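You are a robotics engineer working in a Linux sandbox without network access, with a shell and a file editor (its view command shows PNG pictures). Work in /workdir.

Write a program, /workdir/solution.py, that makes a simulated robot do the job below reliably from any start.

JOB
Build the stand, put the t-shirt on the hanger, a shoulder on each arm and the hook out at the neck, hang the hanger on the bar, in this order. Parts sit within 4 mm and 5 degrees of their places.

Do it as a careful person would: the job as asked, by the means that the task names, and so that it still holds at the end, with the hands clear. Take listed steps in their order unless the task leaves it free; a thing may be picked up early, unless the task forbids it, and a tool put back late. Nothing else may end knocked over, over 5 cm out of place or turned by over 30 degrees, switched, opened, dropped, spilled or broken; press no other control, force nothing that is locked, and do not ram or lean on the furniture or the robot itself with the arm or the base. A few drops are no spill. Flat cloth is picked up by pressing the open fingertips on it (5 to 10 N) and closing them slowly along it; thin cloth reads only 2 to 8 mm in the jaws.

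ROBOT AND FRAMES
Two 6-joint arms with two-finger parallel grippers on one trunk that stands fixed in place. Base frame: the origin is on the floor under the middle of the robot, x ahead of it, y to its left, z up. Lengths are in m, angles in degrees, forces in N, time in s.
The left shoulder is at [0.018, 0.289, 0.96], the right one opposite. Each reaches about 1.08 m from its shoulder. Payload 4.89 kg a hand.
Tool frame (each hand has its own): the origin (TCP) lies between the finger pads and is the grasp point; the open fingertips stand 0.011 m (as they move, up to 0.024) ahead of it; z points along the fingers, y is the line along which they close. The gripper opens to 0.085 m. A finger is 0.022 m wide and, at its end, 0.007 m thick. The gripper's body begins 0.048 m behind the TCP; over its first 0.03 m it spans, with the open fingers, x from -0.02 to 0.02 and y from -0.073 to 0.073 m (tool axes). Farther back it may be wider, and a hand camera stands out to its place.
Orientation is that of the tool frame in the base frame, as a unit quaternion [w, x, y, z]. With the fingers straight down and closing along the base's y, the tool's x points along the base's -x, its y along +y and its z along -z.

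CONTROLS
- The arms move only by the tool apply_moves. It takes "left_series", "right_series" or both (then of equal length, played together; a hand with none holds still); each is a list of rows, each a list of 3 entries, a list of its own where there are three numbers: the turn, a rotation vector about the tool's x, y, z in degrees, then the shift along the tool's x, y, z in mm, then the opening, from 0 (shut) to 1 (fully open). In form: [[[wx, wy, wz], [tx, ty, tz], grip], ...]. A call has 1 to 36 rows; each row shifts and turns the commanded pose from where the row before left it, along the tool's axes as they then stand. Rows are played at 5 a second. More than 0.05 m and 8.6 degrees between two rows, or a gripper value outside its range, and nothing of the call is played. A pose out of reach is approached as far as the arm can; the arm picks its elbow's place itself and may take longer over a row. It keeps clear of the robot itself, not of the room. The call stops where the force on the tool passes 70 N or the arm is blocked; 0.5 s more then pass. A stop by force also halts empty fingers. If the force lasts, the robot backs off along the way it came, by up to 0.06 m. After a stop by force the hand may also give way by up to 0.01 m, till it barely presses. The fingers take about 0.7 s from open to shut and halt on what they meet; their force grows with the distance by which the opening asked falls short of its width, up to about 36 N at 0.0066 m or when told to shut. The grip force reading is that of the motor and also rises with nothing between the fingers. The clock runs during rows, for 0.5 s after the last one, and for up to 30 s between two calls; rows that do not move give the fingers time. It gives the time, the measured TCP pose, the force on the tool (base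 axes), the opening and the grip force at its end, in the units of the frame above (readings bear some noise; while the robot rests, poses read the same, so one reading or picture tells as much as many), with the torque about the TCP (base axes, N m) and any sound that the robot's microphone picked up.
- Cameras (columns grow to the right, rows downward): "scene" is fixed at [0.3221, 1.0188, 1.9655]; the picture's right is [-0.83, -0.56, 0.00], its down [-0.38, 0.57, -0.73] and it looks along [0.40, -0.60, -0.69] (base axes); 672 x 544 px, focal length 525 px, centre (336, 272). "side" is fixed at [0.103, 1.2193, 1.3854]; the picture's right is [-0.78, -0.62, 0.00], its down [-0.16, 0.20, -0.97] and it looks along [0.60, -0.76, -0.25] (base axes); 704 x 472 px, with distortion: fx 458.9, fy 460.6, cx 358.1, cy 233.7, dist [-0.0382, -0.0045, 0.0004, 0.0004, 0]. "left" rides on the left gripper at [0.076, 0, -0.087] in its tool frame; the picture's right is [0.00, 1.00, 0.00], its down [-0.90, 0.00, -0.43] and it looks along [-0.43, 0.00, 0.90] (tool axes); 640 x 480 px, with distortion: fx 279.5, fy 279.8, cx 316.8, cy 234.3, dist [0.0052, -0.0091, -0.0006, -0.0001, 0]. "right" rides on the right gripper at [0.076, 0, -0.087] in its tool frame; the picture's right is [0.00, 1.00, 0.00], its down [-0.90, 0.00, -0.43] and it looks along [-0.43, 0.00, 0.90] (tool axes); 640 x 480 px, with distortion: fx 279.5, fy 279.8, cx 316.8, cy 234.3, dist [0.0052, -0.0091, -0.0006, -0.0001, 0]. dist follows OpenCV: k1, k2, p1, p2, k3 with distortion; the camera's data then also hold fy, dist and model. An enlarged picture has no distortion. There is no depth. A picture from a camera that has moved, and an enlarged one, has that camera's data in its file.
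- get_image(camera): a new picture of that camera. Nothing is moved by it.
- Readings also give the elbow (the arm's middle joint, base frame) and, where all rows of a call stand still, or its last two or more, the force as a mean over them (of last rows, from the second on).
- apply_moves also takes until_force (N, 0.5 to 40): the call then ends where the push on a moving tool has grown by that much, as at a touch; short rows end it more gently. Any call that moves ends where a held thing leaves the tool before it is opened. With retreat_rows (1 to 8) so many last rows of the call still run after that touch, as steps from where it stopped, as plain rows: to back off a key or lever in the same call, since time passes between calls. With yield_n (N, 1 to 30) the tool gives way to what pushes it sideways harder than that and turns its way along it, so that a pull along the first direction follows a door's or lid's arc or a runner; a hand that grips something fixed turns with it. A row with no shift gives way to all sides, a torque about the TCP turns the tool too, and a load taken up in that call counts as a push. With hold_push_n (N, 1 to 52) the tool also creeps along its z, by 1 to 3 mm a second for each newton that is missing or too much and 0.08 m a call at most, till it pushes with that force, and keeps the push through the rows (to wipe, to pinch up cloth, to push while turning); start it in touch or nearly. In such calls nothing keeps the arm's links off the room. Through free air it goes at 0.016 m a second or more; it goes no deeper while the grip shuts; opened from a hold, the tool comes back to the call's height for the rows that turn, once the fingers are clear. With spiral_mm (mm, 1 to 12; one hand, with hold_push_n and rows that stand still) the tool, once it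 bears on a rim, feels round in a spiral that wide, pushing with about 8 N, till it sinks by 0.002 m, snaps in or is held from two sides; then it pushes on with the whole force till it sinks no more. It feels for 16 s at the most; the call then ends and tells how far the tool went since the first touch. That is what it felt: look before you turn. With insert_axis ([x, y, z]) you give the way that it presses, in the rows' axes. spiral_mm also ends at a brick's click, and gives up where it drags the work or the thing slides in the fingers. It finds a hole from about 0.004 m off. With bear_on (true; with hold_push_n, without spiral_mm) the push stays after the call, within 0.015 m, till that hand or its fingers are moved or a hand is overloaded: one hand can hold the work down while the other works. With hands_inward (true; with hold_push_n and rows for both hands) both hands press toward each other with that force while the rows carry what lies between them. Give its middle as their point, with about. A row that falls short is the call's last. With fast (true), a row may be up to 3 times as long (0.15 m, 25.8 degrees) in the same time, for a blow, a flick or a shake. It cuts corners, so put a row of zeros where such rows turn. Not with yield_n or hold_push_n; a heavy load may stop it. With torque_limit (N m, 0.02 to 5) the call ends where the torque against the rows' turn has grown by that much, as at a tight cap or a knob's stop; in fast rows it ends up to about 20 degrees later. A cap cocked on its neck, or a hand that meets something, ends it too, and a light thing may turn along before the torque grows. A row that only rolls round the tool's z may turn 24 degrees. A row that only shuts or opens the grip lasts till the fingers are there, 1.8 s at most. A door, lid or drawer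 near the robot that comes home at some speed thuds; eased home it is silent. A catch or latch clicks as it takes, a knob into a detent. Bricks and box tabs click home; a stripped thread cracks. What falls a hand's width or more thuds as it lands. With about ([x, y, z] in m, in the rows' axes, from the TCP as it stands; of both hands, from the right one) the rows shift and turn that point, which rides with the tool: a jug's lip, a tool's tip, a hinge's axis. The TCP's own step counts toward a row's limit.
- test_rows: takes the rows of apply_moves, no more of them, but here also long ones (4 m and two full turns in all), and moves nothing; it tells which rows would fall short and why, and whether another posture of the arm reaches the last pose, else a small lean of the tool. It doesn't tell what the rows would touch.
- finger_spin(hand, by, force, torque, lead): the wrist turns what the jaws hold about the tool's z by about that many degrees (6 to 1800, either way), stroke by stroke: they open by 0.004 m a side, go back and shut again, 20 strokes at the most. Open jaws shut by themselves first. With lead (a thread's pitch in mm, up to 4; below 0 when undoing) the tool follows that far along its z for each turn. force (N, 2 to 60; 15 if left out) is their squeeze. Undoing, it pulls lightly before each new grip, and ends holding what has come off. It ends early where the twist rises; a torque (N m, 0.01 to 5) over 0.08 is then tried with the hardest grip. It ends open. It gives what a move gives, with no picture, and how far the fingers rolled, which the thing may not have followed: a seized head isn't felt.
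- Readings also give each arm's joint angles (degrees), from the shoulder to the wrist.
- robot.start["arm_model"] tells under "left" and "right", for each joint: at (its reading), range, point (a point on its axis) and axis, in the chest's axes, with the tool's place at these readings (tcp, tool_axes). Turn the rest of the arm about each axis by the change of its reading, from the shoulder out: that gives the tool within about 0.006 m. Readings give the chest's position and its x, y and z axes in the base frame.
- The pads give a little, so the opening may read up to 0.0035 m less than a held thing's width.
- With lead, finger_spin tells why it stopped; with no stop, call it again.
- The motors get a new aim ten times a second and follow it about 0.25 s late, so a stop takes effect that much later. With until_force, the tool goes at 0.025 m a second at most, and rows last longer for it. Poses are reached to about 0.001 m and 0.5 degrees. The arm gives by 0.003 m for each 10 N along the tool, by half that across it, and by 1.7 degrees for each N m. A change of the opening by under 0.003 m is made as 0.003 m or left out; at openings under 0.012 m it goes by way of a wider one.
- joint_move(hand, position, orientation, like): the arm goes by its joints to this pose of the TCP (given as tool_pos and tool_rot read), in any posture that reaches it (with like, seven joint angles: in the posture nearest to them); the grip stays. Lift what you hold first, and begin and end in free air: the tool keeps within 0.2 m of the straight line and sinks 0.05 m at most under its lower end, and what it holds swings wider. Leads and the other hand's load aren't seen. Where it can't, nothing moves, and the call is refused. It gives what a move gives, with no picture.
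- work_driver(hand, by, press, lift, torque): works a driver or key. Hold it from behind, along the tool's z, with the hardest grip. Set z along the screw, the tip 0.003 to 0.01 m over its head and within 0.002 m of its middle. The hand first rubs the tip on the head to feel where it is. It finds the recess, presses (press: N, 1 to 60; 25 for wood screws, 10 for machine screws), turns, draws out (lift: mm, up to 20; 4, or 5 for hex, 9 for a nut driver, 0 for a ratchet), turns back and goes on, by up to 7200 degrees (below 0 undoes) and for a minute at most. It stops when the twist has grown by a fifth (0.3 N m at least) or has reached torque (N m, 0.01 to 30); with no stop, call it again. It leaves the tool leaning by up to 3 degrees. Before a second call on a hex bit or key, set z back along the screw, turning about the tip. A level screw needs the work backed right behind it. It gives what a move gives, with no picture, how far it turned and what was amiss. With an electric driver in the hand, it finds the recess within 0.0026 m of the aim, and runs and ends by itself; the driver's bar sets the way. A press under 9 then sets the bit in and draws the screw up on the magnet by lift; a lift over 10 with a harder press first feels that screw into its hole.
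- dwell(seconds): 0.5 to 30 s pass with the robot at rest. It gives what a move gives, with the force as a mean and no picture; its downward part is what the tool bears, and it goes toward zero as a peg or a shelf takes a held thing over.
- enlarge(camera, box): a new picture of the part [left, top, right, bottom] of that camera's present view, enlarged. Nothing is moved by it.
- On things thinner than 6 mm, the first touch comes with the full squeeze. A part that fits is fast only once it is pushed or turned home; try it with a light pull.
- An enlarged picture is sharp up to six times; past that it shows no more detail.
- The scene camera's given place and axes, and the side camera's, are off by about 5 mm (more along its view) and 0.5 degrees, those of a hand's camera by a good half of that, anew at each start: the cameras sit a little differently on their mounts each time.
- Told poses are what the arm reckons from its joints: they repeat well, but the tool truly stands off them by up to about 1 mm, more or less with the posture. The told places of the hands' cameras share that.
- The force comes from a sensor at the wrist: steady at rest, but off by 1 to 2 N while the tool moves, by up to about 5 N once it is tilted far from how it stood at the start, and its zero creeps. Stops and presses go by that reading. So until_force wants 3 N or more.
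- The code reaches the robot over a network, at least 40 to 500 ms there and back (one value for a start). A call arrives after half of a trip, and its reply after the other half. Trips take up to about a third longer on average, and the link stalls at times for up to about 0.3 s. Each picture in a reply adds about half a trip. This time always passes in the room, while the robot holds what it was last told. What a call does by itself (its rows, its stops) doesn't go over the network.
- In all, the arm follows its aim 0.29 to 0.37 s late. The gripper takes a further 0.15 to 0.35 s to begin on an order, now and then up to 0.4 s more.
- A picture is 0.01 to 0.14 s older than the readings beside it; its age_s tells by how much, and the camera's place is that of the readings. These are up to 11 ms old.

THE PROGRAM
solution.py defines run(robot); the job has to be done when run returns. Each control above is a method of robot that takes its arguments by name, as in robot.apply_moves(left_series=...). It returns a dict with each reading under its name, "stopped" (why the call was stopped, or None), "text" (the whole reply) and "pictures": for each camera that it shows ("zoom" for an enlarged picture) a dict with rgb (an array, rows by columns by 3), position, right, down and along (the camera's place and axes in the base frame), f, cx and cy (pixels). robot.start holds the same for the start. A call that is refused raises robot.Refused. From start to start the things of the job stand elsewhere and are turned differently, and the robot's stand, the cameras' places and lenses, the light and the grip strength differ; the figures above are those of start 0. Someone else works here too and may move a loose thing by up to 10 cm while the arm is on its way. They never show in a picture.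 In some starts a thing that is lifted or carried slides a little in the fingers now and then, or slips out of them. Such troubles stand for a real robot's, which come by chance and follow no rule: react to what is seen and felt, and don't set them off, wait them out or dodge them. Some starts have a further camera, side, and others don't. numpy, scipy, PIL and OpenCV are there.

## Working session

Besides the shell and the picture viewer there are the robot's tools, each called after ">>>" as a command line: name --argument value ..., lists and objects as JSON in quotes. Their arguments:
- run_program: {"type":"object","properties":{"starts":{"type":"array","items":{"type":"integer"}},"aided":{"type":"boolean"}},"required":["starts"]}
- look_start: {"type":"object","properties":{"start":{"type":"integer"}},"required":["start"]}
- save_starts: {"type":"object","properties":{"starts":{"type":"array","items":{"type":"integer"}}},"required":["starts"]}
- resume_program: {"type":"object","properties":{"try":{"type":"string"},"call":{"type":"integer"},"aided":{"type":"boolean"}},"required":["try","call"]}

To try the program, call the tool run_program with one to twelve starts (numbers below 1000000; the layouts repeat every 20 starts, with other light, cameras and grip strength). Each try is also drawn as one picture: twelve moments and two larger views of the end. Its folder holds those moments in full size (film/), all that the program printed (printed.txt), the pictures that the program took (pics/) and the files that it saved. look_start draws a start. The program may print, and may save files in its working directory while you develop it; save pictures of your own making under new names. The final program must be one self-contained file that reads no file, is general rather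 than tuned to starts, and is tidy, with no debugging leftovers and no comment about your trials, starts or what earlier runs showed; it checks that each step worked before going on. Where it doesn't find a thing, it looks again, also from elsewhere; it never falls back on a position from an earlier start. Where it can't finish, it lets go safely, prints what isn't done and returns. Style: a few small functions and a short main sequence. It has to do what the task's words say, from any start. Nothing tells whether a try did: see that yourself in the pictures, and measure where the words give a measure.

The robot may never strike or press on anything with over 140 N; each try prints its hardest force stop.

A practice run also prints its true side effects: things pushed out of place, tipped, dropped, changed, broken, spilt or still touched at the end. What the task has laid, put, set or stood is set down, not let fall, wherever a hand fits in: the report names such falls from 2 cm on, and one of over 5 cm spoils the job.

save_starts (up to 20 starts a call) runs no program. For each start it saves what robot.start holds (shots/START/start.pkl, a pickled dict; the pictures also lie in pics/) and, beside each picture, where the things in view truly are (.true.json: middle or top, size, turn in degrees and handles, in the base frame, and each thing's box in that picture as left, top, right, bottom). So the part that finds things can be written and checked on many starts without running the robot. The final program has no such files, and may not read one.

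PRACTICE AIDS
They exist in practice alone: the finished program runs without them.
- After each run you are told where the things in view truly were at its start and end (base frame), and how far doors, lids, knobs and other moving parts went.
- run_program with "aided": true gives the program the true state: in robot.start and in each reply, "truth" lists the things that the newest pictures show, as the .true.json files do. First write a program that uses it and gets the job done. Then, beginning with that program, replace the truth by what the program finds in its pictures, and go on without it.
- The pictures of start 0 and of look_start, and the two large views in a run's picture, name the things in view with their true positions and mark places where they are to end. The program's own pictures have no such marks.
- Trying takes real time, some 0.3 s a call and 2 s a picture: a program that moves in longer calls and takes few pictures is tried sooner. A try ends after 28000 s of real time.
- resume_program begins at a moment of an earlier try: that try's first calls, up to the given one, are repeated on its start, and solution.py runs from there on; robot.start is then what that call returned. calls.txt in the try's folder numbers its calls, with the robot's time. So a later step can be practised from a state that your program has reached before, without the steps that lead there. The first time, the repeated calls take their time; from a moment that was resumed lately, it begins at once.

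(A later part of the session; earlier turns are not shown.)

>>> run_program --starts '[15,18,13,0,11]' --aided true

```text
start 15: the program crashed; ended at 54 s after 55 calls; force stops 0; side effects: cr hanger is still touched; cr top is still touched; picture: runs/010_start15/film.png
truly, at the start (base frame, m): rail base middle [0.926, -0.033, 0.751], turned -89.0 degrees; steel tube middle [0.833, -0.377, 0.746], turned -109.0 degrees; steel tube middle [0.806, -0.457, 0.746], turned -109.0 degrees; tube joiner middle [0.626, -0.34, 0.758], turned 73.0 degrees; side hook middle [0.746, 0.07, 0.731], turned 81.0 degrees; post head middle [0.623, -0.11, 0.756], turned -22.0 degrees; steel tube middle [0.819, -0.417, 0.746], turned -109.0 degrees; steel tube middle [0.792, -0.496, 0.746], turned -109.0 degrees; tube joiner middle [0.597, 0.053, 0.758], turned -141.0 degrees; side hook middle [0.656, -0.019, 0.731], turned 55.0 degrees; post head middle [0.644, 0.219, 0.756], turned 25.0 degrees; top bar middle [0.778, -0.536, 0.746], turned -19.0 degrees; end knob middle [0.734, -0.114, 0.732], turned -14.0 degrees; end knob middle [0.585, 0.153, 0.732], turned -40.0 degrees; t-shirt middle [0.679, 0.39, 0.755], its own corners (two of the hem, then the upper outer ends) [[0.646, 0.373, 0.734], [0.612, 0.402, 0.721], [0.657, 0.345, 0.721], [0.592, 0.457, 0.721]], the middle of its top edge [0.721, 0.405, 0.722], 15% lying open; hanger middle [0.936, 0.423, 0.742], turned -82.0 degrees
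truly, at the end (base frame, m): rail base middle [0.926, -0.033, 0.751], turned -89.0 degrees; steel tube middle [0.833, -0.377, 0.746], turned -109.0 degrees; steel tube middle [0.806, -0.457, 0.746], turned -109.0 degrees; tube joiner middle [0.626, -0.34, 0.758], turned 73.0 degrees; side hook middle [0.746, 0.07, 0.731], turned 81.0 degrees; post head middle [0.623, -0.11, 0.756], turned -22.0 degrees; steel tube middle [0.819, -0.417, 0.746], turned -109.0 degrees; steel tube middle [0.792, -0.496, 0.746], turned -109.0 degrees; tube joiner middle [0.597, 0.053, 0.758], turned -141.0 degrees; side hook middle [0.656, -0.019, 0.731], turned 55.0 degrees; post head middle [0.644, 0.219, 0.756], turned 25.0 degrees; top bar middle [0.778, -0.536, 0.746], turned -19.0 degrees; end knob middle [0.734, -0.114, 0.732], turned -14.0 degrees; end knob middle [0.585, 0.153, 0.732], turned -40.0 degrees; t-shirt middle [0.613, 0.259, 1.071], its own corners (two of the hem, then the upper outer ends) [[0.629, 0.265, 0.989], [0.618, 0.291, 0.808], [0.565, 0.208, 0.835], [0.628, 0.253, 1.356]], the middle of its top edge [0.666, 0.227, 1.071], 10% lying open; hanger middle [0.626, 0.236, 0.871], turned -134.0 degrees
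0021 0.0048 F [ 0.   0.  -0.6] [1.6 0.1 1.9]
   own [[0.621, 0.237, 0.991], [0.658, 0.274, 0.811], [0.545, 0.273, 0.839], [0.628, 0.251, 1.356]] neck [0.621, 0.186, 1.076] open 0.11 c [0.621, 0.258, 1.072]
[09:40:10 t=39.6] d gaps 0.0021 0.0048 F [ 0.2  0.3 -0.5] [1.6 1.  2.8]
   own [[0.625, 0.253, 0.99], [0.639, 0.281, 0.81], [0.555, 0.201, 0.839], [0.627, 0.253, 1.356]] neck [0.647, 0.209, 1.073] open 0.1 c [0.616, 0.255, 1.072]
[09:40:52 t=42.4] e gaps 0.0021 0.0048 F [ 0.   0.  -0.4] [1.7 0.8 3. ]
   own [[0.649, 0.291, 0.991], [0.606, 0.307, 0.811], [0.603, 0.221, 0.834], [0.628, 0.256, 1.357]] neck [0.693, 0.288, 1.079] open 0.09 c [0.619, 0.273, 1.072]
[09:41:19 t=44.3] f1 gaps 0.0021 0.0048 F [-0.1 -0.2 -0.6] [1.9 1.2 1.9]
   own [[0.645, 0.284, 0.99], [0.608, 0.302, 0.81], [0.591, 0.221, 0.833], [0.628, 0.255, 1.357]] neck [0.69, 0.277, 1.076] open 0.1 c [0.617, 0.27, 1.072]
[09:41:53 t=46.3] f2 gaps 0.0021 0.0048 F [ 0.   0.3 -0.6] [1.8 1.5 2.5]
   own [[0.643, 0.28, 0.989], [0.609, 0.3, 0.81], [0.583, 0.221, 0.833], [0.628, 0.255, 1.356]] neck [0.684, 0.261, 1.074] open 0.09 c [0.616, 0.268, 1.072]
[09:42:22 t=48.1] f3 gaps 0.0021 0.0048 F [ 0.2 -0.1 -0.8] [1.6 0.8 2.6]
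   own [[0.642, 0.274, 0.989], [0.612, 0.298, 0.809], [0.579, 0.218, 0.834], [0.628, 0.255, 1.356]] neck [0.679, 0.248, 1.073] open 0.09 c [0.616, 0.265, 1.071]
[09:42:50 t=50.0] f4 gaps 0.0021 0.0048 F [-0.1  0.  -0.7] [1.9 1.1 1.8]
   own [[0.638, 0.269, 0.989], [0.616, 0.295, 0.809], [0.572, 0.216, 0.834], [0.628, 0.254, 1.356]] neck [0.674, 0.238, 1.072] open 0.09 c [0.615, 0.263, 1.071]
[09:43:19 t=51.9] f5 gaps 0.0021 0.0048 F [ 0.1  0.2 -0.2] [1.7 1.1 2.5]
   own [[0.631, 0.265, 0.989], [0.616, 0.292, 0.809], [0.565, 0.211, 0.835], [0.628, 0.254, 1.356]] neck [0.669, 0.232, 1.071] open 0.1 c [0.613, 0.26, 1.071]
Traceback (most recent call last):
  File "solution.py", line 371, in run
    mv(rig,right=hanger_at(A-0.025*k*Z,APEX,f,30)@GR,step=0.0125,rest=2)
    ~~^^^^^^^^^^^^^^^^^^^^^^^^^^^^^^^^^^^^^^^^^^^^^^^^^^^^^^^^^^^^^^^^^^
  File "solution.py", line 296, in mv
    if s: raise Failed(s)
          ^^^^^^^^^^^^^^^
<run_path>.Failed: stopped in row 4 (right hand): the arm was blocked (forearm on something outside); the commanded pose is now the measured one

start 18: the program ran to its end; ended at 67 s after 58 calls; force stops 0; side effects: cr hanger is still touched; cr top is still touched; picture: runs/010_start18/film.png
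truly, at the start (base frame, m): rail base middle [0.916, -0.052, 0.751], turned -87.0 degrees; steel tube middle [0.789, -0.367, 0.746], turned -96.0 degrees; steel tube middle [0.78, -0.45, 0.746], turned -96.0 degrees; tube joiner middle [0.712, -0.055, 0.758], turned -129.0 degrees; side hook middle [0.759, 0.232, 0.731], turned 14.0 degrees; post head middle [0.613, 0.11, 0.756], turned -83.0 degrees; steel tube middle [0.785, -0.409, 0.746], turned -96.0 degrees; steel tube middle [0.776, -0.492, 0.746], turned -96.0 degrees; tube joiner middle [0.631, -0.099, 0.758], turned 137.0 degrees; side hook middle [0.673, 0.032, 0.731], turned 139.0 degrees; post head middle [0.584, 0.174, 0.756], turned -172.0 degrees; top bar middle [0.771, -0.534, 0.746], turned -6.0 degrees; end knob middle [0.577, 0.289, 0.732], turned -178.0 degrees; end knob middle [0.637, -0.158, 0.732], turned -29.0 degrees; t-shirt middle [0.679, 0.39, 0.755], its own corners (two of the hem, then the upper outer ends) [[0.646, 0.373, 0.734], [0.612, 0.402, 0.721], [0.657, 0.345, 0.721], [0.592, 0.457, 0.721]], the middle of its top edge [0.721, 0.405, 0.722], 15% lying open; hanger middle [0.956, 0.388, 0.742], turned -81.0 degrees
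truly, at the end (base frame, m): rail base middle [0.916, -0.052, 0.751], turned -87.0 degrees; steel tube middle [0.789, -0.367, 0.746], turned -96.0 degrees; steel tube middle [0.78, -0.45, 0.746], turned -96.0 degrees; tube joiner middle [0.712, -0.055, 0.758], turned -129.0 degrees; side hook middle [0.759, 0.232, 0.731], turned 14.0 degrees; post head middle [0.613, 0.11, 0.756], turned -83.0 degrees; steel tube middle [0.785, -0.409, 0.746], turned -96.0 degrees; steel tube middle [0.776, -0.492, 0.746], turned -96.0 degrees; tube joiner middle [0.631, -0.099, 0.758], turned 137.0 degrees; side hook middle [0.673, 0.032, 0.731], turned 139.0 degrees; post head middle [0.584, 0.174, 0.756], turned -172.0 degrees; top bar middle [0.771, -0.534, 0.746], turned -6.0 degrees; end knob middle [0.577, 0.289, 0.732], turned -178.0 degrees; end knob middle [0.637, -0.158, 0.732], turned -29.0 degrees; t-shirt middle [0.611, 0.262, 1.073], its own corners (two of the hem, then the upper outer ends) [[0.637, 0.285, 0.989], [0.637, 0.304, 0.809], [0.546, 0.231, 0.839], [0.626, 0.256, 1.367]], the middle of its top edge [0.611, 0.226, 1.076], 11% lying open; hanger middle [0.625, 0.235, 0.875], turned -135.0 degrees
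 [[0.626, 0.237, 0.991], [0.656, 0.264, 0.812], [0.549, 0.244, 0.84], [0.626, 0.256, 1.367]] neck [0.623, 0.172, 1.084] open 0.11 c [0.62, 0.249, 1.074]
[09:39:25 t=40.1] b gaps 0.0015 0.0048 F [ 0.6  0.3 -1.2] [-1.3  3.2  0.4]
   own [[0.628, 0.24, 0.991], [0.657, 0.273, 0.812], [0.551, 0.249, 0.84], [0.626, 0.256, 1.367]] neck [0.625, 0.175, 1.083] open 0.11 c [0.621, 0.252, 1.073]
[09:40:00 t=42.9] c gaps 0.0015 0.0048 F [ 0.7  0.1 -1.5] [-2.   3.5  0.5]
   own [[0.625, 0.247, 0.991], [0.656, 0.277, 0.812], [0.549, 0.251, 0.84], [0.626, 0.256, 1.367]] neck [0.622, 0.185, 1.081] open 0.11 c [0.62, 0.254, 1.073]
[09:40:41 t=45.9] d gaps 0.0015 0.0048 F [ 0.7  0.2 -1.4] [-1.7  3.1  0.6]
   own [[0.633, 0.253, 0.99], [0.655, 0.283, 0.812], [0.552, 0.237, 0.84], [0.625, 0.256, 1.367]] neck [0.631, 0.197, 1.079] open 0.11 c [0.622, 0.256, 1.073]
[09:41:31 t=49.5] e gaps 0.0015 0.0048 F [ 0.1  0.1 -1.7] [-1.7  2.7  0.3]
   own [[0.647, 0.282, 0.991], [0.607, 0.312, 0.812], [0.573, 0.233, 0.837], [0.625, 0.257, 1.369]] neck [0.659, 0.26, 1.08] open 0.1 c [0.613, 0.274, 1.074]
[09:42:10 t=52.0] f1 gaps 0.0015 0.0048 F [ 0.2  0.1 -1.8] [-1.6  2.7  0.5]
   own [[0.641, 0.281, 0.99], [0.607, 0.307, 0.811], [0.567, 0.231, 0.837], [0.625, 0.257, 1.369]] neck [0.653, 0.254, 1.079] open 0.1 c [0.611, 0.272, 1.074]
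[09:42:48 t=54.8] f2 gaps 0.0015 0.0048 F [ 0.4  0.  -1.9] [-1.6  3.1  0.4]
   own [[0.639, 0.278, 0.989], [0.609, 0.305, 0.811], [0.562, 0.23, 0.838], [0.625, 0.257, 1.368]] neck [0.645, 0.248, 1.079] open 0.1 c [0.611, 0.269, 1.073]
[09:43:25 t=57.6] f3 gaps 0.0015 0.0048 F [ 0.2 -0.1 -1.6] [-1.9  3.3  0.3]
   own [[0.638, 0.277, 0.988], [0.613, 0.305, 0.81], [0.557, 0.233, 0.838], [0.625, 0.257, 1.368]] neck [0.639, 0.242, 1.079] open 0.1 c [0.611, 0.267, 1.073]
[09:44:00 t=60.2] f4 gaps 0.0015 0.0048 F [ 0.3 -0.1 -1.8] [-1.8  2.5  0.5]
   own [[0.635, 0.28, 0.988], [0.619, 0.304, 0.81], [0.554, 0.233, 0.838], [0.625, 0.257, 1.368]] neck [0.629, 0.239, 1.078] open 0.1 c [0.611, 0.267, 1.073]
[09:44:36 t=62.8] f5 gaps 0.0015 0.0048 F [ 0.4 -0.1 -1.7] [-1.4  2.9  0.7]
   own [[0.637, 0.287, 0.989], [0.632, 0.306, 0.809], [0.551, 0.229, 0.838], [0.626, 0.257, 1.367]] neck [0.618, 0.235, 1.078] open 0.1 c [0.612, 0.264, 1.073]
[09:45:15 t=65.7] f6 gaps 0.0015 0.0048 F [ 0.2 -0.2 -1.5] [-1.8  3.3  0.4]
   own [[0.637, 0.285, 0.989], [0.637, 0.304, 0.809], [0.546, 0.231, 0.839], [0.626, 0.256, 1.367]] neck [0.611, 0.226, 1.076] open 0.11 c [0.611, 0.262, 1.073]

start 13: the program ran to its end; ended at 53 s after 58 calls; force stops 0; side effects: cr hanger is still touched; cr top is still touched; picture: runs/010_start13/film.png
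truly, at the start (base frame, m): rail base middle [0.927, -0.067, 0.751], turned -91.0 degrees; steel tube middle [0.936, -0.385, 0.746], turned -106.0 degrees; steel tube middle [0.913, -0.466, 0.746], turned -106.0 degrees; tube joiner middle [0.685, -0.362, 0.758], turned -106.0 degrees; side hook middle [0.693, 0.154, 0.731], turned 17.0 degrees; post head middle [0.763, 0.026, 0.756], turned 8.0 degrees; steel tube middle [0.925, -0.425, 0.746], turned -106.0 degrees; steel tube middle [0.902, -0.506, 0.746], turned -106.0 degrees; tube joiner middle [0.672, -0.178, 0.758], turned -143.0 degrees; side hook middle [0.675, -0.056, 0.731], turned -11.0 degrees; post head middle [0.659, -0.288, 0.756], turned 102.0 degrees; top bar middle [0.89, -0.546, 0.746], turned -16.0 degrees; end knob middle [0.594, -0.068, 0.732], turned 83.0 degrees; end knob middle [0.696, -0.113, 0.732], turned 77.0 degrees; t-shirt middle [0.729, 0.39, 0.755], its own corners (two of the hem, then the upper outer ends) [[0.696, 0.373, 0.734], [0.662, 0.402, 0.721], [0.707, 0.345, 0.721], [0.642, 0.457, 0.721]], the middle of its top edge [0.771, 0.405, 0.722], 15% lying open; hanger middle [0.999, 0.378, 0.742], turned -78.0 degrees
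truly, at the end (base frame, m): rail base middle [0.927, -0.067, 0.751], turned -91.0 degrees; steel tube middle [0.936, -0.385, 0.746], turned -106.0 degrees; steel tube middle [0.913, -0.466, 0.746], turned -106.0 degrees; tube joiner middle [0.685, -0.362, 0.758], turned -106.0 degrees; side hook middle [0.693, 0.154, 0.731], turned 17.0 degrees; post head middle [0.763, 0.026, 0.756], turned 8.0 degrees; steel tube middle [0.925, -0.425, 0.746], turned -106.0 degrees; steel tube middle [0.902, -0.506, 0.746], turned -106.0 degrees; tube joiner middle [0.672, -0.178, 0.758], turned -143.0 degrees; side hook middle [0.675, -0.056, 0.731], turned -11.0 degrees; post head middle [0.659, -0.288, 0.756], turned 102.0 degrees; top bar middle [0.89, -0.546, 0.746], turned -16.0 degrees; end knob middle [0.594, -0.068, 0.732], turned 83.0 degrees; end knob middle [0.696, -0.113, 0.732], turned 77.0 degrees; t-shirt middle [0.619, 0.263, 1.072], its own corners (two of the hem, then the upper outer ends) [[0.635, 0.285, 0.989], [0.702, 0.333, 0.814], [0.548, 0.213, 0.836], [0.628, 0.241, 1.363]], the middle of its top edge [0.64, 0.231, 1.075], 12% lying open; hanger middle [0.624, 0.235, 0.873], turned -135.0 degrees
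.623, 0.25, 0.991], [0.664, 0.261, 0.81], [0.558, 0.289, 0.84], [0.622, 0.241, 1.363]] neck [0.59, 0.198, 1.083] open 0.11 c [0.623, 0.259, 1.073]
[09:39:11 t=35.2] b gaps 0.0016 0.0048 F [-0.1 -1.1 -0.6] [-2.  -0.3 -0.7]
   own [[0.622, 0.244, 0.992], [0.664, 0.248, 0.811], [0.558, 0.278, 0.839], [0.622, 0.241, 1.363]] neck [0.587, 0.194, 1.084] open 0.11 c [0.622, 0.253, 1.073]
[09:39:35 t=37.1] c gaps 0.0016 0.0048 F [ 0.  -1.3 -0.5] [-2.3 -0.6 -0.3]
   own [[0.626, 0.252, 0.991], [0.667, 0.26, 0.811], [0.558, 0.281, 0.839], [0.622, 0.241, 1.363]] neck [0.602, 0.199, 1.082] open 0.11 c [0.625, 0.258, 1.073]
[09:39:58 t=38.9] d gaps 0.0016 0.0048 F [-0.6 -1.  -0.5] [-2.3 -0.3  0. ]
   own [[0.633, 0.282, 0.991], [0.675, 0.263, 0.811], [0.559, 0.249, 0.835], [0.624, 0.241, 1.362]] neck [0.635, 0.233, 1.075] open 0.1 c [0.629, 0.263, 1.072]
[09:40:38 t=41.6] e gaps 0.0016 0.0048 F [ 0.1 -0.9 -1. ] [-1.8 -0.1 -0.1]
   own [[0.682, 0.324, 1.0], [0.762, 0.374, 0.833], [0.629, 0.249, 0.831], [0.629, 0.243, 1.363]] neck [0.68, 0.283, 1.084] open 0.12 c [0.652, 0.287, 1.076]
[09:41:04 t=43.3] f1 gaps 0.0016 0.0048 F [-0.6 -1.4 -0.6] [-1.9  0.  -0.2]
   own [[0.671, 0.315, 0.997], [0.738, 0.364, 0.825], [0.611, 0.236, 0.831], [0.629, 0.242, 1.363]] neck [0.673, 0.272, 1.081] open 0.12 c [0.643, 0.28, 1.074]
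[09:41:30 t=45.3] f2 gaps 0.0016 0.0048 F [-0.5 -1.6 -0.3] [-2.   0.1  0. ]
   own [[0.662, 0.309, 0.994], [0.724, 0.361, 0.822], [0.597, 0.227, 0.832], [0.629, 0.242, 1.363]] neck [0.667, 0.262, 1.078] open 0.12 c [0.636, 0.276, 1.073]
[09:42:00 t=47.2] f3 gaps 0.0016 0.0048 F [-0.6 -1.3 -0.4] [-2.  -0.4  0.1]
   own [[0.654, 0.301, 0.992], [0.703, 0.347, 0.817], [0.584, 0.222, 0.833], [0.629, 0.242, 1.363]] neck [0.66, 0.251, 1.077] open 0.11 c [0.629, 0.27, 1.073]
[09:42:24 t=48.9] f4 gaps 0.0016 0.0048 F [-0.7 -1.6 -0.4] [-1.8  0.4 -0.3]
   own [[0.645, 0.295, 0.991], [0.697, 0.34, 0.814], [0.569, 0.214, 0.834], [0.629, 0.242, 1.363]] neck [0.652, 0.244, 1.076] open 0.11 c [0.624, 0.267, 1.072]
[09:42:50 t=50.8] f5 gaps 0.0016 0.0048 F [-0.7 -1.4 -0.7] [-1.5 -0.1 -0.1]
   own [[0.639, 0.289, 0.99], [0.7, 0.339, 0.814], [0.557, 0.213, 0.835], [0.628, 0.242, 1.363]] neck [0.646, 0.236, 1.075] open 0.11 c [0.621, 0.264, 1.072]
[09:43:14 t=52.8] f6 gaps 0.0016 0.0048 F [-0.5 -1.8 -0.7] [-1.7 -0.1  0.1]
   own [[0.635, 0.285, 0.989], [0.702, 0.333, 0.814], [0.548, 0.213, 0.836], [0.628, 0.241, 1.363]] neck [0.64, 0.231, 1.075] open 0.12 c [0.619, 0.263, 1.072]

start 0: the program crashed; ended at 53 s after 55 calls; force stops 0; side effects: cr hanger is still touched; cr top is still touched; picture: runs/010_start0/film.png
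truly, at the start (base frame, m): rail base middle [0.857, 0.092, 0.751], turned -95.0 degrees; steel tube middle [0.738, -0.258, 0.746], turned -75.0 degrees; steel tube middle [0.761, -0.339, 0.746], turned -75.0 degrees; tube joiner middle [0.641, -0.144, 0.758], turned 121.0 degrees; side hook middle [0.751, 0.409, 0.731], turned 107.0 degrees; post head middle [0.58, 0.334, 0.756], turned -23.0 degrees; steel tube middle [0.75, -0.299, 0.746], turned -75.0 degrees; steel tube middle [0.772, -0.38, 0.746], turned -75.0 degrees; tube joiner middle [0.595, -0.09, 0.758], turned 6.0 degrees; side hook middle [0.598, 0.137, 0.731], turned -121.0 degrees; post head middle [0.575, 0.261, 0.756], turned 61.0 degrees; top bar middle [0.783, -0.42, 0.746], turned 15.0 degrees; end knob middle [0.626, 0.056, 0.732], turned 62.0 degrees; end knob middle [0.639, 0.269, 0.732], turned 76.0 degrees; t-shirt middle [0.629, 0.54, 0.755], its own corners (two of the hem, then the upper outer ends) [[0.596, 0.523, 0.734], [0.562, 0.552, 0.721], [0.607, 0.495, 0.721], [0.542, 0.607, 0.721]], the middle of its top edge [0.671, 0.555, 0.722], 15% lying open; hanger middle [0.955, 0.56, 0.742], turned -83.0 degrees
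truly, at the end (base frame, m): rail base middle [0.857, 0.092, 0.751], turned -95.0 degrees; steel tube middle [0.738, -0.258, 0.746], turned -75.0 degrees; steel tube middle [0.761, -0.339, 0.746], turned -75.0 degrees; tube joiner middle [0.641, -0.144, 0.758], turned 121.0 degrees; side hook middle [0.751, 0.409, 0.731], turned 107.0 degrees; post head middle [0.58, 0.334, 0.756], turned -23.0 degrees; steel tube middle [0.75, -0.299, 0.746], turned -75.0 degrees; steel tube middle [0.772, -0.38, 0.746], turned -75.0 degrees; tube joiner middle [0.595, -0.09, 0.758], turned 6.0 degrees; side hook middle [0.598, 0.137, 0.731], turned -121.0 degrees; post head middle [0.575, 0.261, 0.756], turned 61.0 degrees; top bar middle [0.783, -0.42, 0.746], turned 15.0 degrees; end knob middle [0.626, 0.056, 0.732], turned 62.0 degrees; end knob middle [0.639, 0.269, 0.732], turned 76.0 degrees; t-shirt middle [0.628, 0.258, 1.07], its own corners (two of the hem, then the upper outer ends) [[0.661, 0.289, 0.994], [0.688, 0.244, 0.81], [0.538, 0.237, 0.837], [0.647, 0.245, 1.355]], the middle of its top edge [0.628, 0.234, 1.071], 11% lying open; hanger middle [0.624, 0.232, 0.888], turned -136.0 degrees
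-0.2 -0.1] [ 0.5 -1.   1.5]
   own [[0.635, 0.25, 0.991], [0.676, 0.249, 0.811], [0.55, 0.285, 0.838], [0.645, 0.246, 1.356]] neck [0.6, 0.212, 1.076] open 0.11 c [0.628, 0.257, 1.072]
[09:39:34 t=39.8] d gaps 0.0021 0.0049 F [-0.6 -0.3 -0.5] [ 0.4 -1.5  0.8]
   own [[0.658, 0.285, 0.995], [0.683, 0.245, 0.811], [0.544, 0.27, 0.838], [0.646, 0.246, 1.356]] neck [0.614, 0.237, 1.072] open 0.11 c [0.629, 0.263, 1.072]
[09:40:07 t=42.4] e gaps 0.0021 0.0049 F [-0.1 -0.1 -0.4] [ 0.1 -1.2  1.8]
   own [[0.702, 0.338, 1.011], [0.742, 0.293, 0.823], [0.62, 0.255, 0.833], [0.647, 0.247, 1.357]] neck [0.676, 0.281, 1.082] open 0.11 c [0.659, 0.279, 1.075]
[09:40:30 t=44.2] f1 gaps 0.0021 0.0049 F [-0.3  0.  -0.2] [ 0.2 -1.6  0.9]
   own [[0.696, 0.329, 1.008], [0.734, 0.278, 0.82], [0.6, 0.25, 0.834], [0.647, 0.247, 1.357]] neck [0.667, 0.274, 1.08] open 0.11 c [0.651, 0.274, 1.074]
[09:40:54 t=46.0] f2 gaps 0.0021 0.0049 F [-0.2  0.  -0.3] [-0.5 -1.6  1.3]
   own [[0.689, 0.32, 1.005], [0.718, 0.265, 0.816], [0.583, 0.245, 0.834], [0.647, 0.246, 1.356]] neck [0.657, 0.265, 1.077] open 0.11 c [0.644, 0.268, 1.073]
[09:41:19 t=48.0] f3 gaps 0.0021 0.0049 F [-0.4 -0.2 -0.5] [ 0.9 -1.   1.7]
   own [[0.683, 0.31, 1.003], [0.706, 0.254, 0.814], [0.571, 0.238, 0.835], [0.647, 0.245, 1.356]] neck [0.649, 0.256, 1.076] open 0.11 c [0.639, 0.263, 1.072]
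[09:41:43 t=49.7] f4 gaps 0.0021 0.0049 F [-0.3  0.  -0.5] [ 0.3 -1.4  1.3]
   own [[0.675, 0.302, 1.0], [0.697, 0.245, 0.813], [0.556, 0.234, 0.837], [0.646, 0.245, 1.356]] neck [0.64, 0.248, 1.074] open 0.11 c [0.633, 0.26, 1.072]
[09:42:09 t=51.8] f5 gaps 0.0021 0.0049 F [-0.4 -0.2 -0.3] [ 0.3 -1.5  1.8]
   own [[0.664, 0.293, 0.996], [0.692, 0.244, 0.812], [0.542, 0.233, 0.838], [0.646, 0.245, 1.356]] neck [0.63, 0.239, 1.072] open 0.11 c [0.628, 0.258, 1.072]
Traceback (most recent call last):
  File "solution.py", line 371, in run
    mv(rig,right=hanger_at(A-0.025*k*Z,APEX,f,30)@GR,step=0.0125,rest=2)
    ~~^^^^^^^^^^^^^^^^^^^^^^^^^^^^^^^^^^^^^^^^^^^^^^^^^^^^^^^^^^^^^^^^^^
  File "solution.py", line 296, in mv
    if s: raise Failed(s)
          ^^^^^^^^^^^^^^^
<run_path>.Failed: stopped in row 3 (right hand): the arm was blocked (forearm on something outside); the commanded pose is now the measured one

start 11: the program ran to its end; ended at 70 s after 58 calls; force stops 0; side effects: cr hanger is still touched; cr top is still touched; picture: runs/010_start11/film.png
truly, at the start (base frame, m): rail base middle [0.901, -0.022, 0.751], turned -84.0 degrees; steel tube middle [0.722, -0.319, 0.746], turned -95.0 degrees; steel tube middle [0.714, -0.403, 0.746], turned -95.0 degrees; tube joiner middle [0.579, -0.046, 0.758], turned 108.0 degrees; side hook middle [0.661, 0.289, 0.731], turned -171.0 degrees; post head middle [0.693, 0.211, 0.756], turned 38.0 degrees; steel tube middle [0.718, -0.361, 0.746], turned -95.0 degrees; steel tube middle [0.71, -0.445, 0.746], turned -95.0 degrees; tube joiner middle [0.602, -0.229, 0.758], turned 92.0 degrees; side hook middle [0.688, 0.061, 0.731], turned 152.0 degrees; post head middle [0.602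, 0.065, 0.756], turned 39.0 degrees; top bar middle [0.706, -0.486, 0.746], turned -5.0 degrees; end knob middle [0.708, -0.043, 0.732], turned -41.0 degrees; end knob middle [0.599, -0.147, 0.732], turned -152.0 degrees; t-shirt middle [0.679, 0.44, 0.755], its own corners (two of the hem, then the upper outer ends) [[0.646, 0.423, 0.734], [0.612, 0.452, 0.721], [0.657, 0.395, 0.721], [0.592, 0.507, 0.721]], the middle of its top edge [0.721, 0.455, 0.722], 15% lying open; hanger middle [0.92, 0.479, 0.742], turned -98.0 degrees
truly, at the end (base frame, m): rail base middle [0.901, -0.022, 0.751], turned -84.0 degrees; steel tube middle [0.722, -0.319, 0.746], turned -95.0 degrees; steel tube middle [0.714, -0.403, 0.746], turned -95.0 degrees; tube joiner middle [0.579, -0.046, 0.758], turned 108.0 degrees; side hook middle [0.661, 0.289, 0.731], turned -171.0 degrees; post head middle [0.693, 0.211, 0.756], turned 38.0 degrees; steel tube middle [0.718, -0.361, 0.746], turned -95.0 degrees; steel tube middle [0.71, -0.445, 0.746], turned -95.0 degrees; tube joiner middle [0.602, -0.229, 0.758], turned 92.0 degrees; side hook middle [0.688, 0.061, 0.731], turned 152.0 degrees; post head middle [0.602, 0.065, 0.756], turned 39.0 degrees; top bar middle [0.706, -0.486, 0.746], turned -5.0 degrees; end knob middle [0.708, -0.043, 0.732], turned -41.0 degrees; end knob middle [0.599, -0.147, 0.732], turned -152.0 degrees; t-shirt middle [0.613, 0.264, 1.037], its own corners (two of the hem, then the upper outer ends) [[0.635, 0.285, 0.965], [0.626, 0.301, 0.779], [0.582, 0.277, 0.785], [0.633, 0.246, 1.357]], the middle of its top edge [0.664, 0.247, 1.052], 10% lying open; hanger middle [0.625, 0.232, 0.879], turned -134.0 degrees
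0.6]
   own [[0.624, 0.25, 0.988], [0.666, 0.257, 0.808], [0.559, 0.282, 0.837], [0.622, 0.237, 1.363]] neck [0.589, 0.196, 1.08] open 0.11 c [0.621, 0.256, 1.07]
[09:39:38 t=40.0] b gaps 0.0018 0.0049 F [ 0.6  0.3 -0.9] [-3.7 -0.2 -0.8]
   own [[0.624, 0.246, 0.988], [0.665, 0.253, 0.807], [0.559, 0.275, 0.837], [0.622, 0.237, 1.363]] neck [0.592, 0.193, 1.08] open 0.11 c [0.621, 0.253, 1.07]
[09:40:18 t=43.2] c gaps 0.0018 0.0049 F [ 0.2  0.3 -1.2] [-3.9 -0.7 -0.4]
   own [[0.626, 0.248, 0.988], [0.667, 0.256, 0.808], [0.56, 0.271, 0.836], [0.622, 0.237, 1.363]] neck [0.602, 0.193, 1.08] open 0.11 c [0.622, 0.253, 1.07]
[09:41:01 t=46.3] d gaps 0.0018 0.0049 F [-0.4  0.8 -1.1] [-3.9 -0.9 -0.5]
   own [[0.638, 0.272, 0.987], [0.672, 0.274, 0.807], [0.565, 0.246, 0.831], [0.624, 0.238, 1.362]] neck [0.631, 0.226, 1.073] open 0.1 c [0.628, 0.262, 1.069]
[09:41:57 t=50.2] e gaps 0.0018 0.0049 F [ 0.1  0.2 -0.4] [-3.7 -0.4 -0.6]
   own [[0.667, 0.303, 0.99], [0.63, 0.292, 0.804], [0.622, 0.228, 0.828], [0.63, 0.241, 1.362]] neck [0.686, 0.283, 1.082] open 0.1 c [0.622, 0.271, 1.07]
[09:42:38 t=53.1] f1 gaps 0.0018 0.0049 F [-0.1  0.6 -0.9] [-3.3 -0.3 -0.3]
   own [[0.662, 0.298, 0.989], [0.63, 0.289, 0.804], [0.613, 0.225, 0.827], [0.63, 0.241, 1.362]] neck [0.682, 0.272, 1.079] open 0.1 c [0.619, 0.27, 1.069]
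[09:43:21 t=56.2] f2 gaps 0.0018 0.0049 F [ 0.   0.4 -0.8] [-3.5  0.   0. ]
   own [[0.657, 0.293, 0.987], [0.628, 0.285, 0.804], [0.603, 0.222, 0.827], [0.63, 0.24, 1.362]] neck [0.677, 0.262, 1.077] open 0.09 c [0.617, 0.267, 1.069]
[09:44:02 t=59.2] f3 gaps 0.0018 0.0049 F [ 0.1  0.2 -1.7] [-3.1 -0.6  0.7]
   own [[0.653, 0.292, 0.984], [0.634, 0.285, 0.802], [0.601, 0.24, 0.813], [0.63, 0.24, 1.361]] neck [0.67, 0.257, 1.073] open 0.09 c [0.617, 0.269, 1.064]
[09:44:47 t=62.3] f4 gaps 0.0018 0.0049 F [ 0.   0.2 -3.3] [-3.2 -0.2  2.3]
   own [[0.65, 0.287, 0.98], [0.633, 0.286, 0.796], [0.594, 0.258, 0.802], [0.63, 0.241, 1.36]] neck [0.664, 0.251, 1.067] open 0.1 c [0.617, 0.268, 1.057]
[09:45:30 t=65.3] f5 gaps 0.0018 0.0049 F [ 0.1  0.3 -5.5] [-2.7  0.2  4.7]
   own [[0.642, 0.288, 0.971], [0.631, 0.298, 0.786], [0.588, 0.271, 0.793], [0.631, 0.242, 1.36]] neck [0.66, 0.248, 1.057] open 0.09 c [0.616, 0.267, 1.046]
[09:46:11 t=68.4] f6 gaps 0.0018 0.0049 F [ 0.3 -0.2 -9.6] [-2.6  0.3  8.1]
   own [[0.635, 0.286, 0.965], [0.625, 0.302, 0.779], [0.582, 0.276, 0.785], [0.633, 0.246, 1.357]] neck [0.664, 0.247, 1.052] open 0.1 c [0.613, 0.264, 1.037]
```

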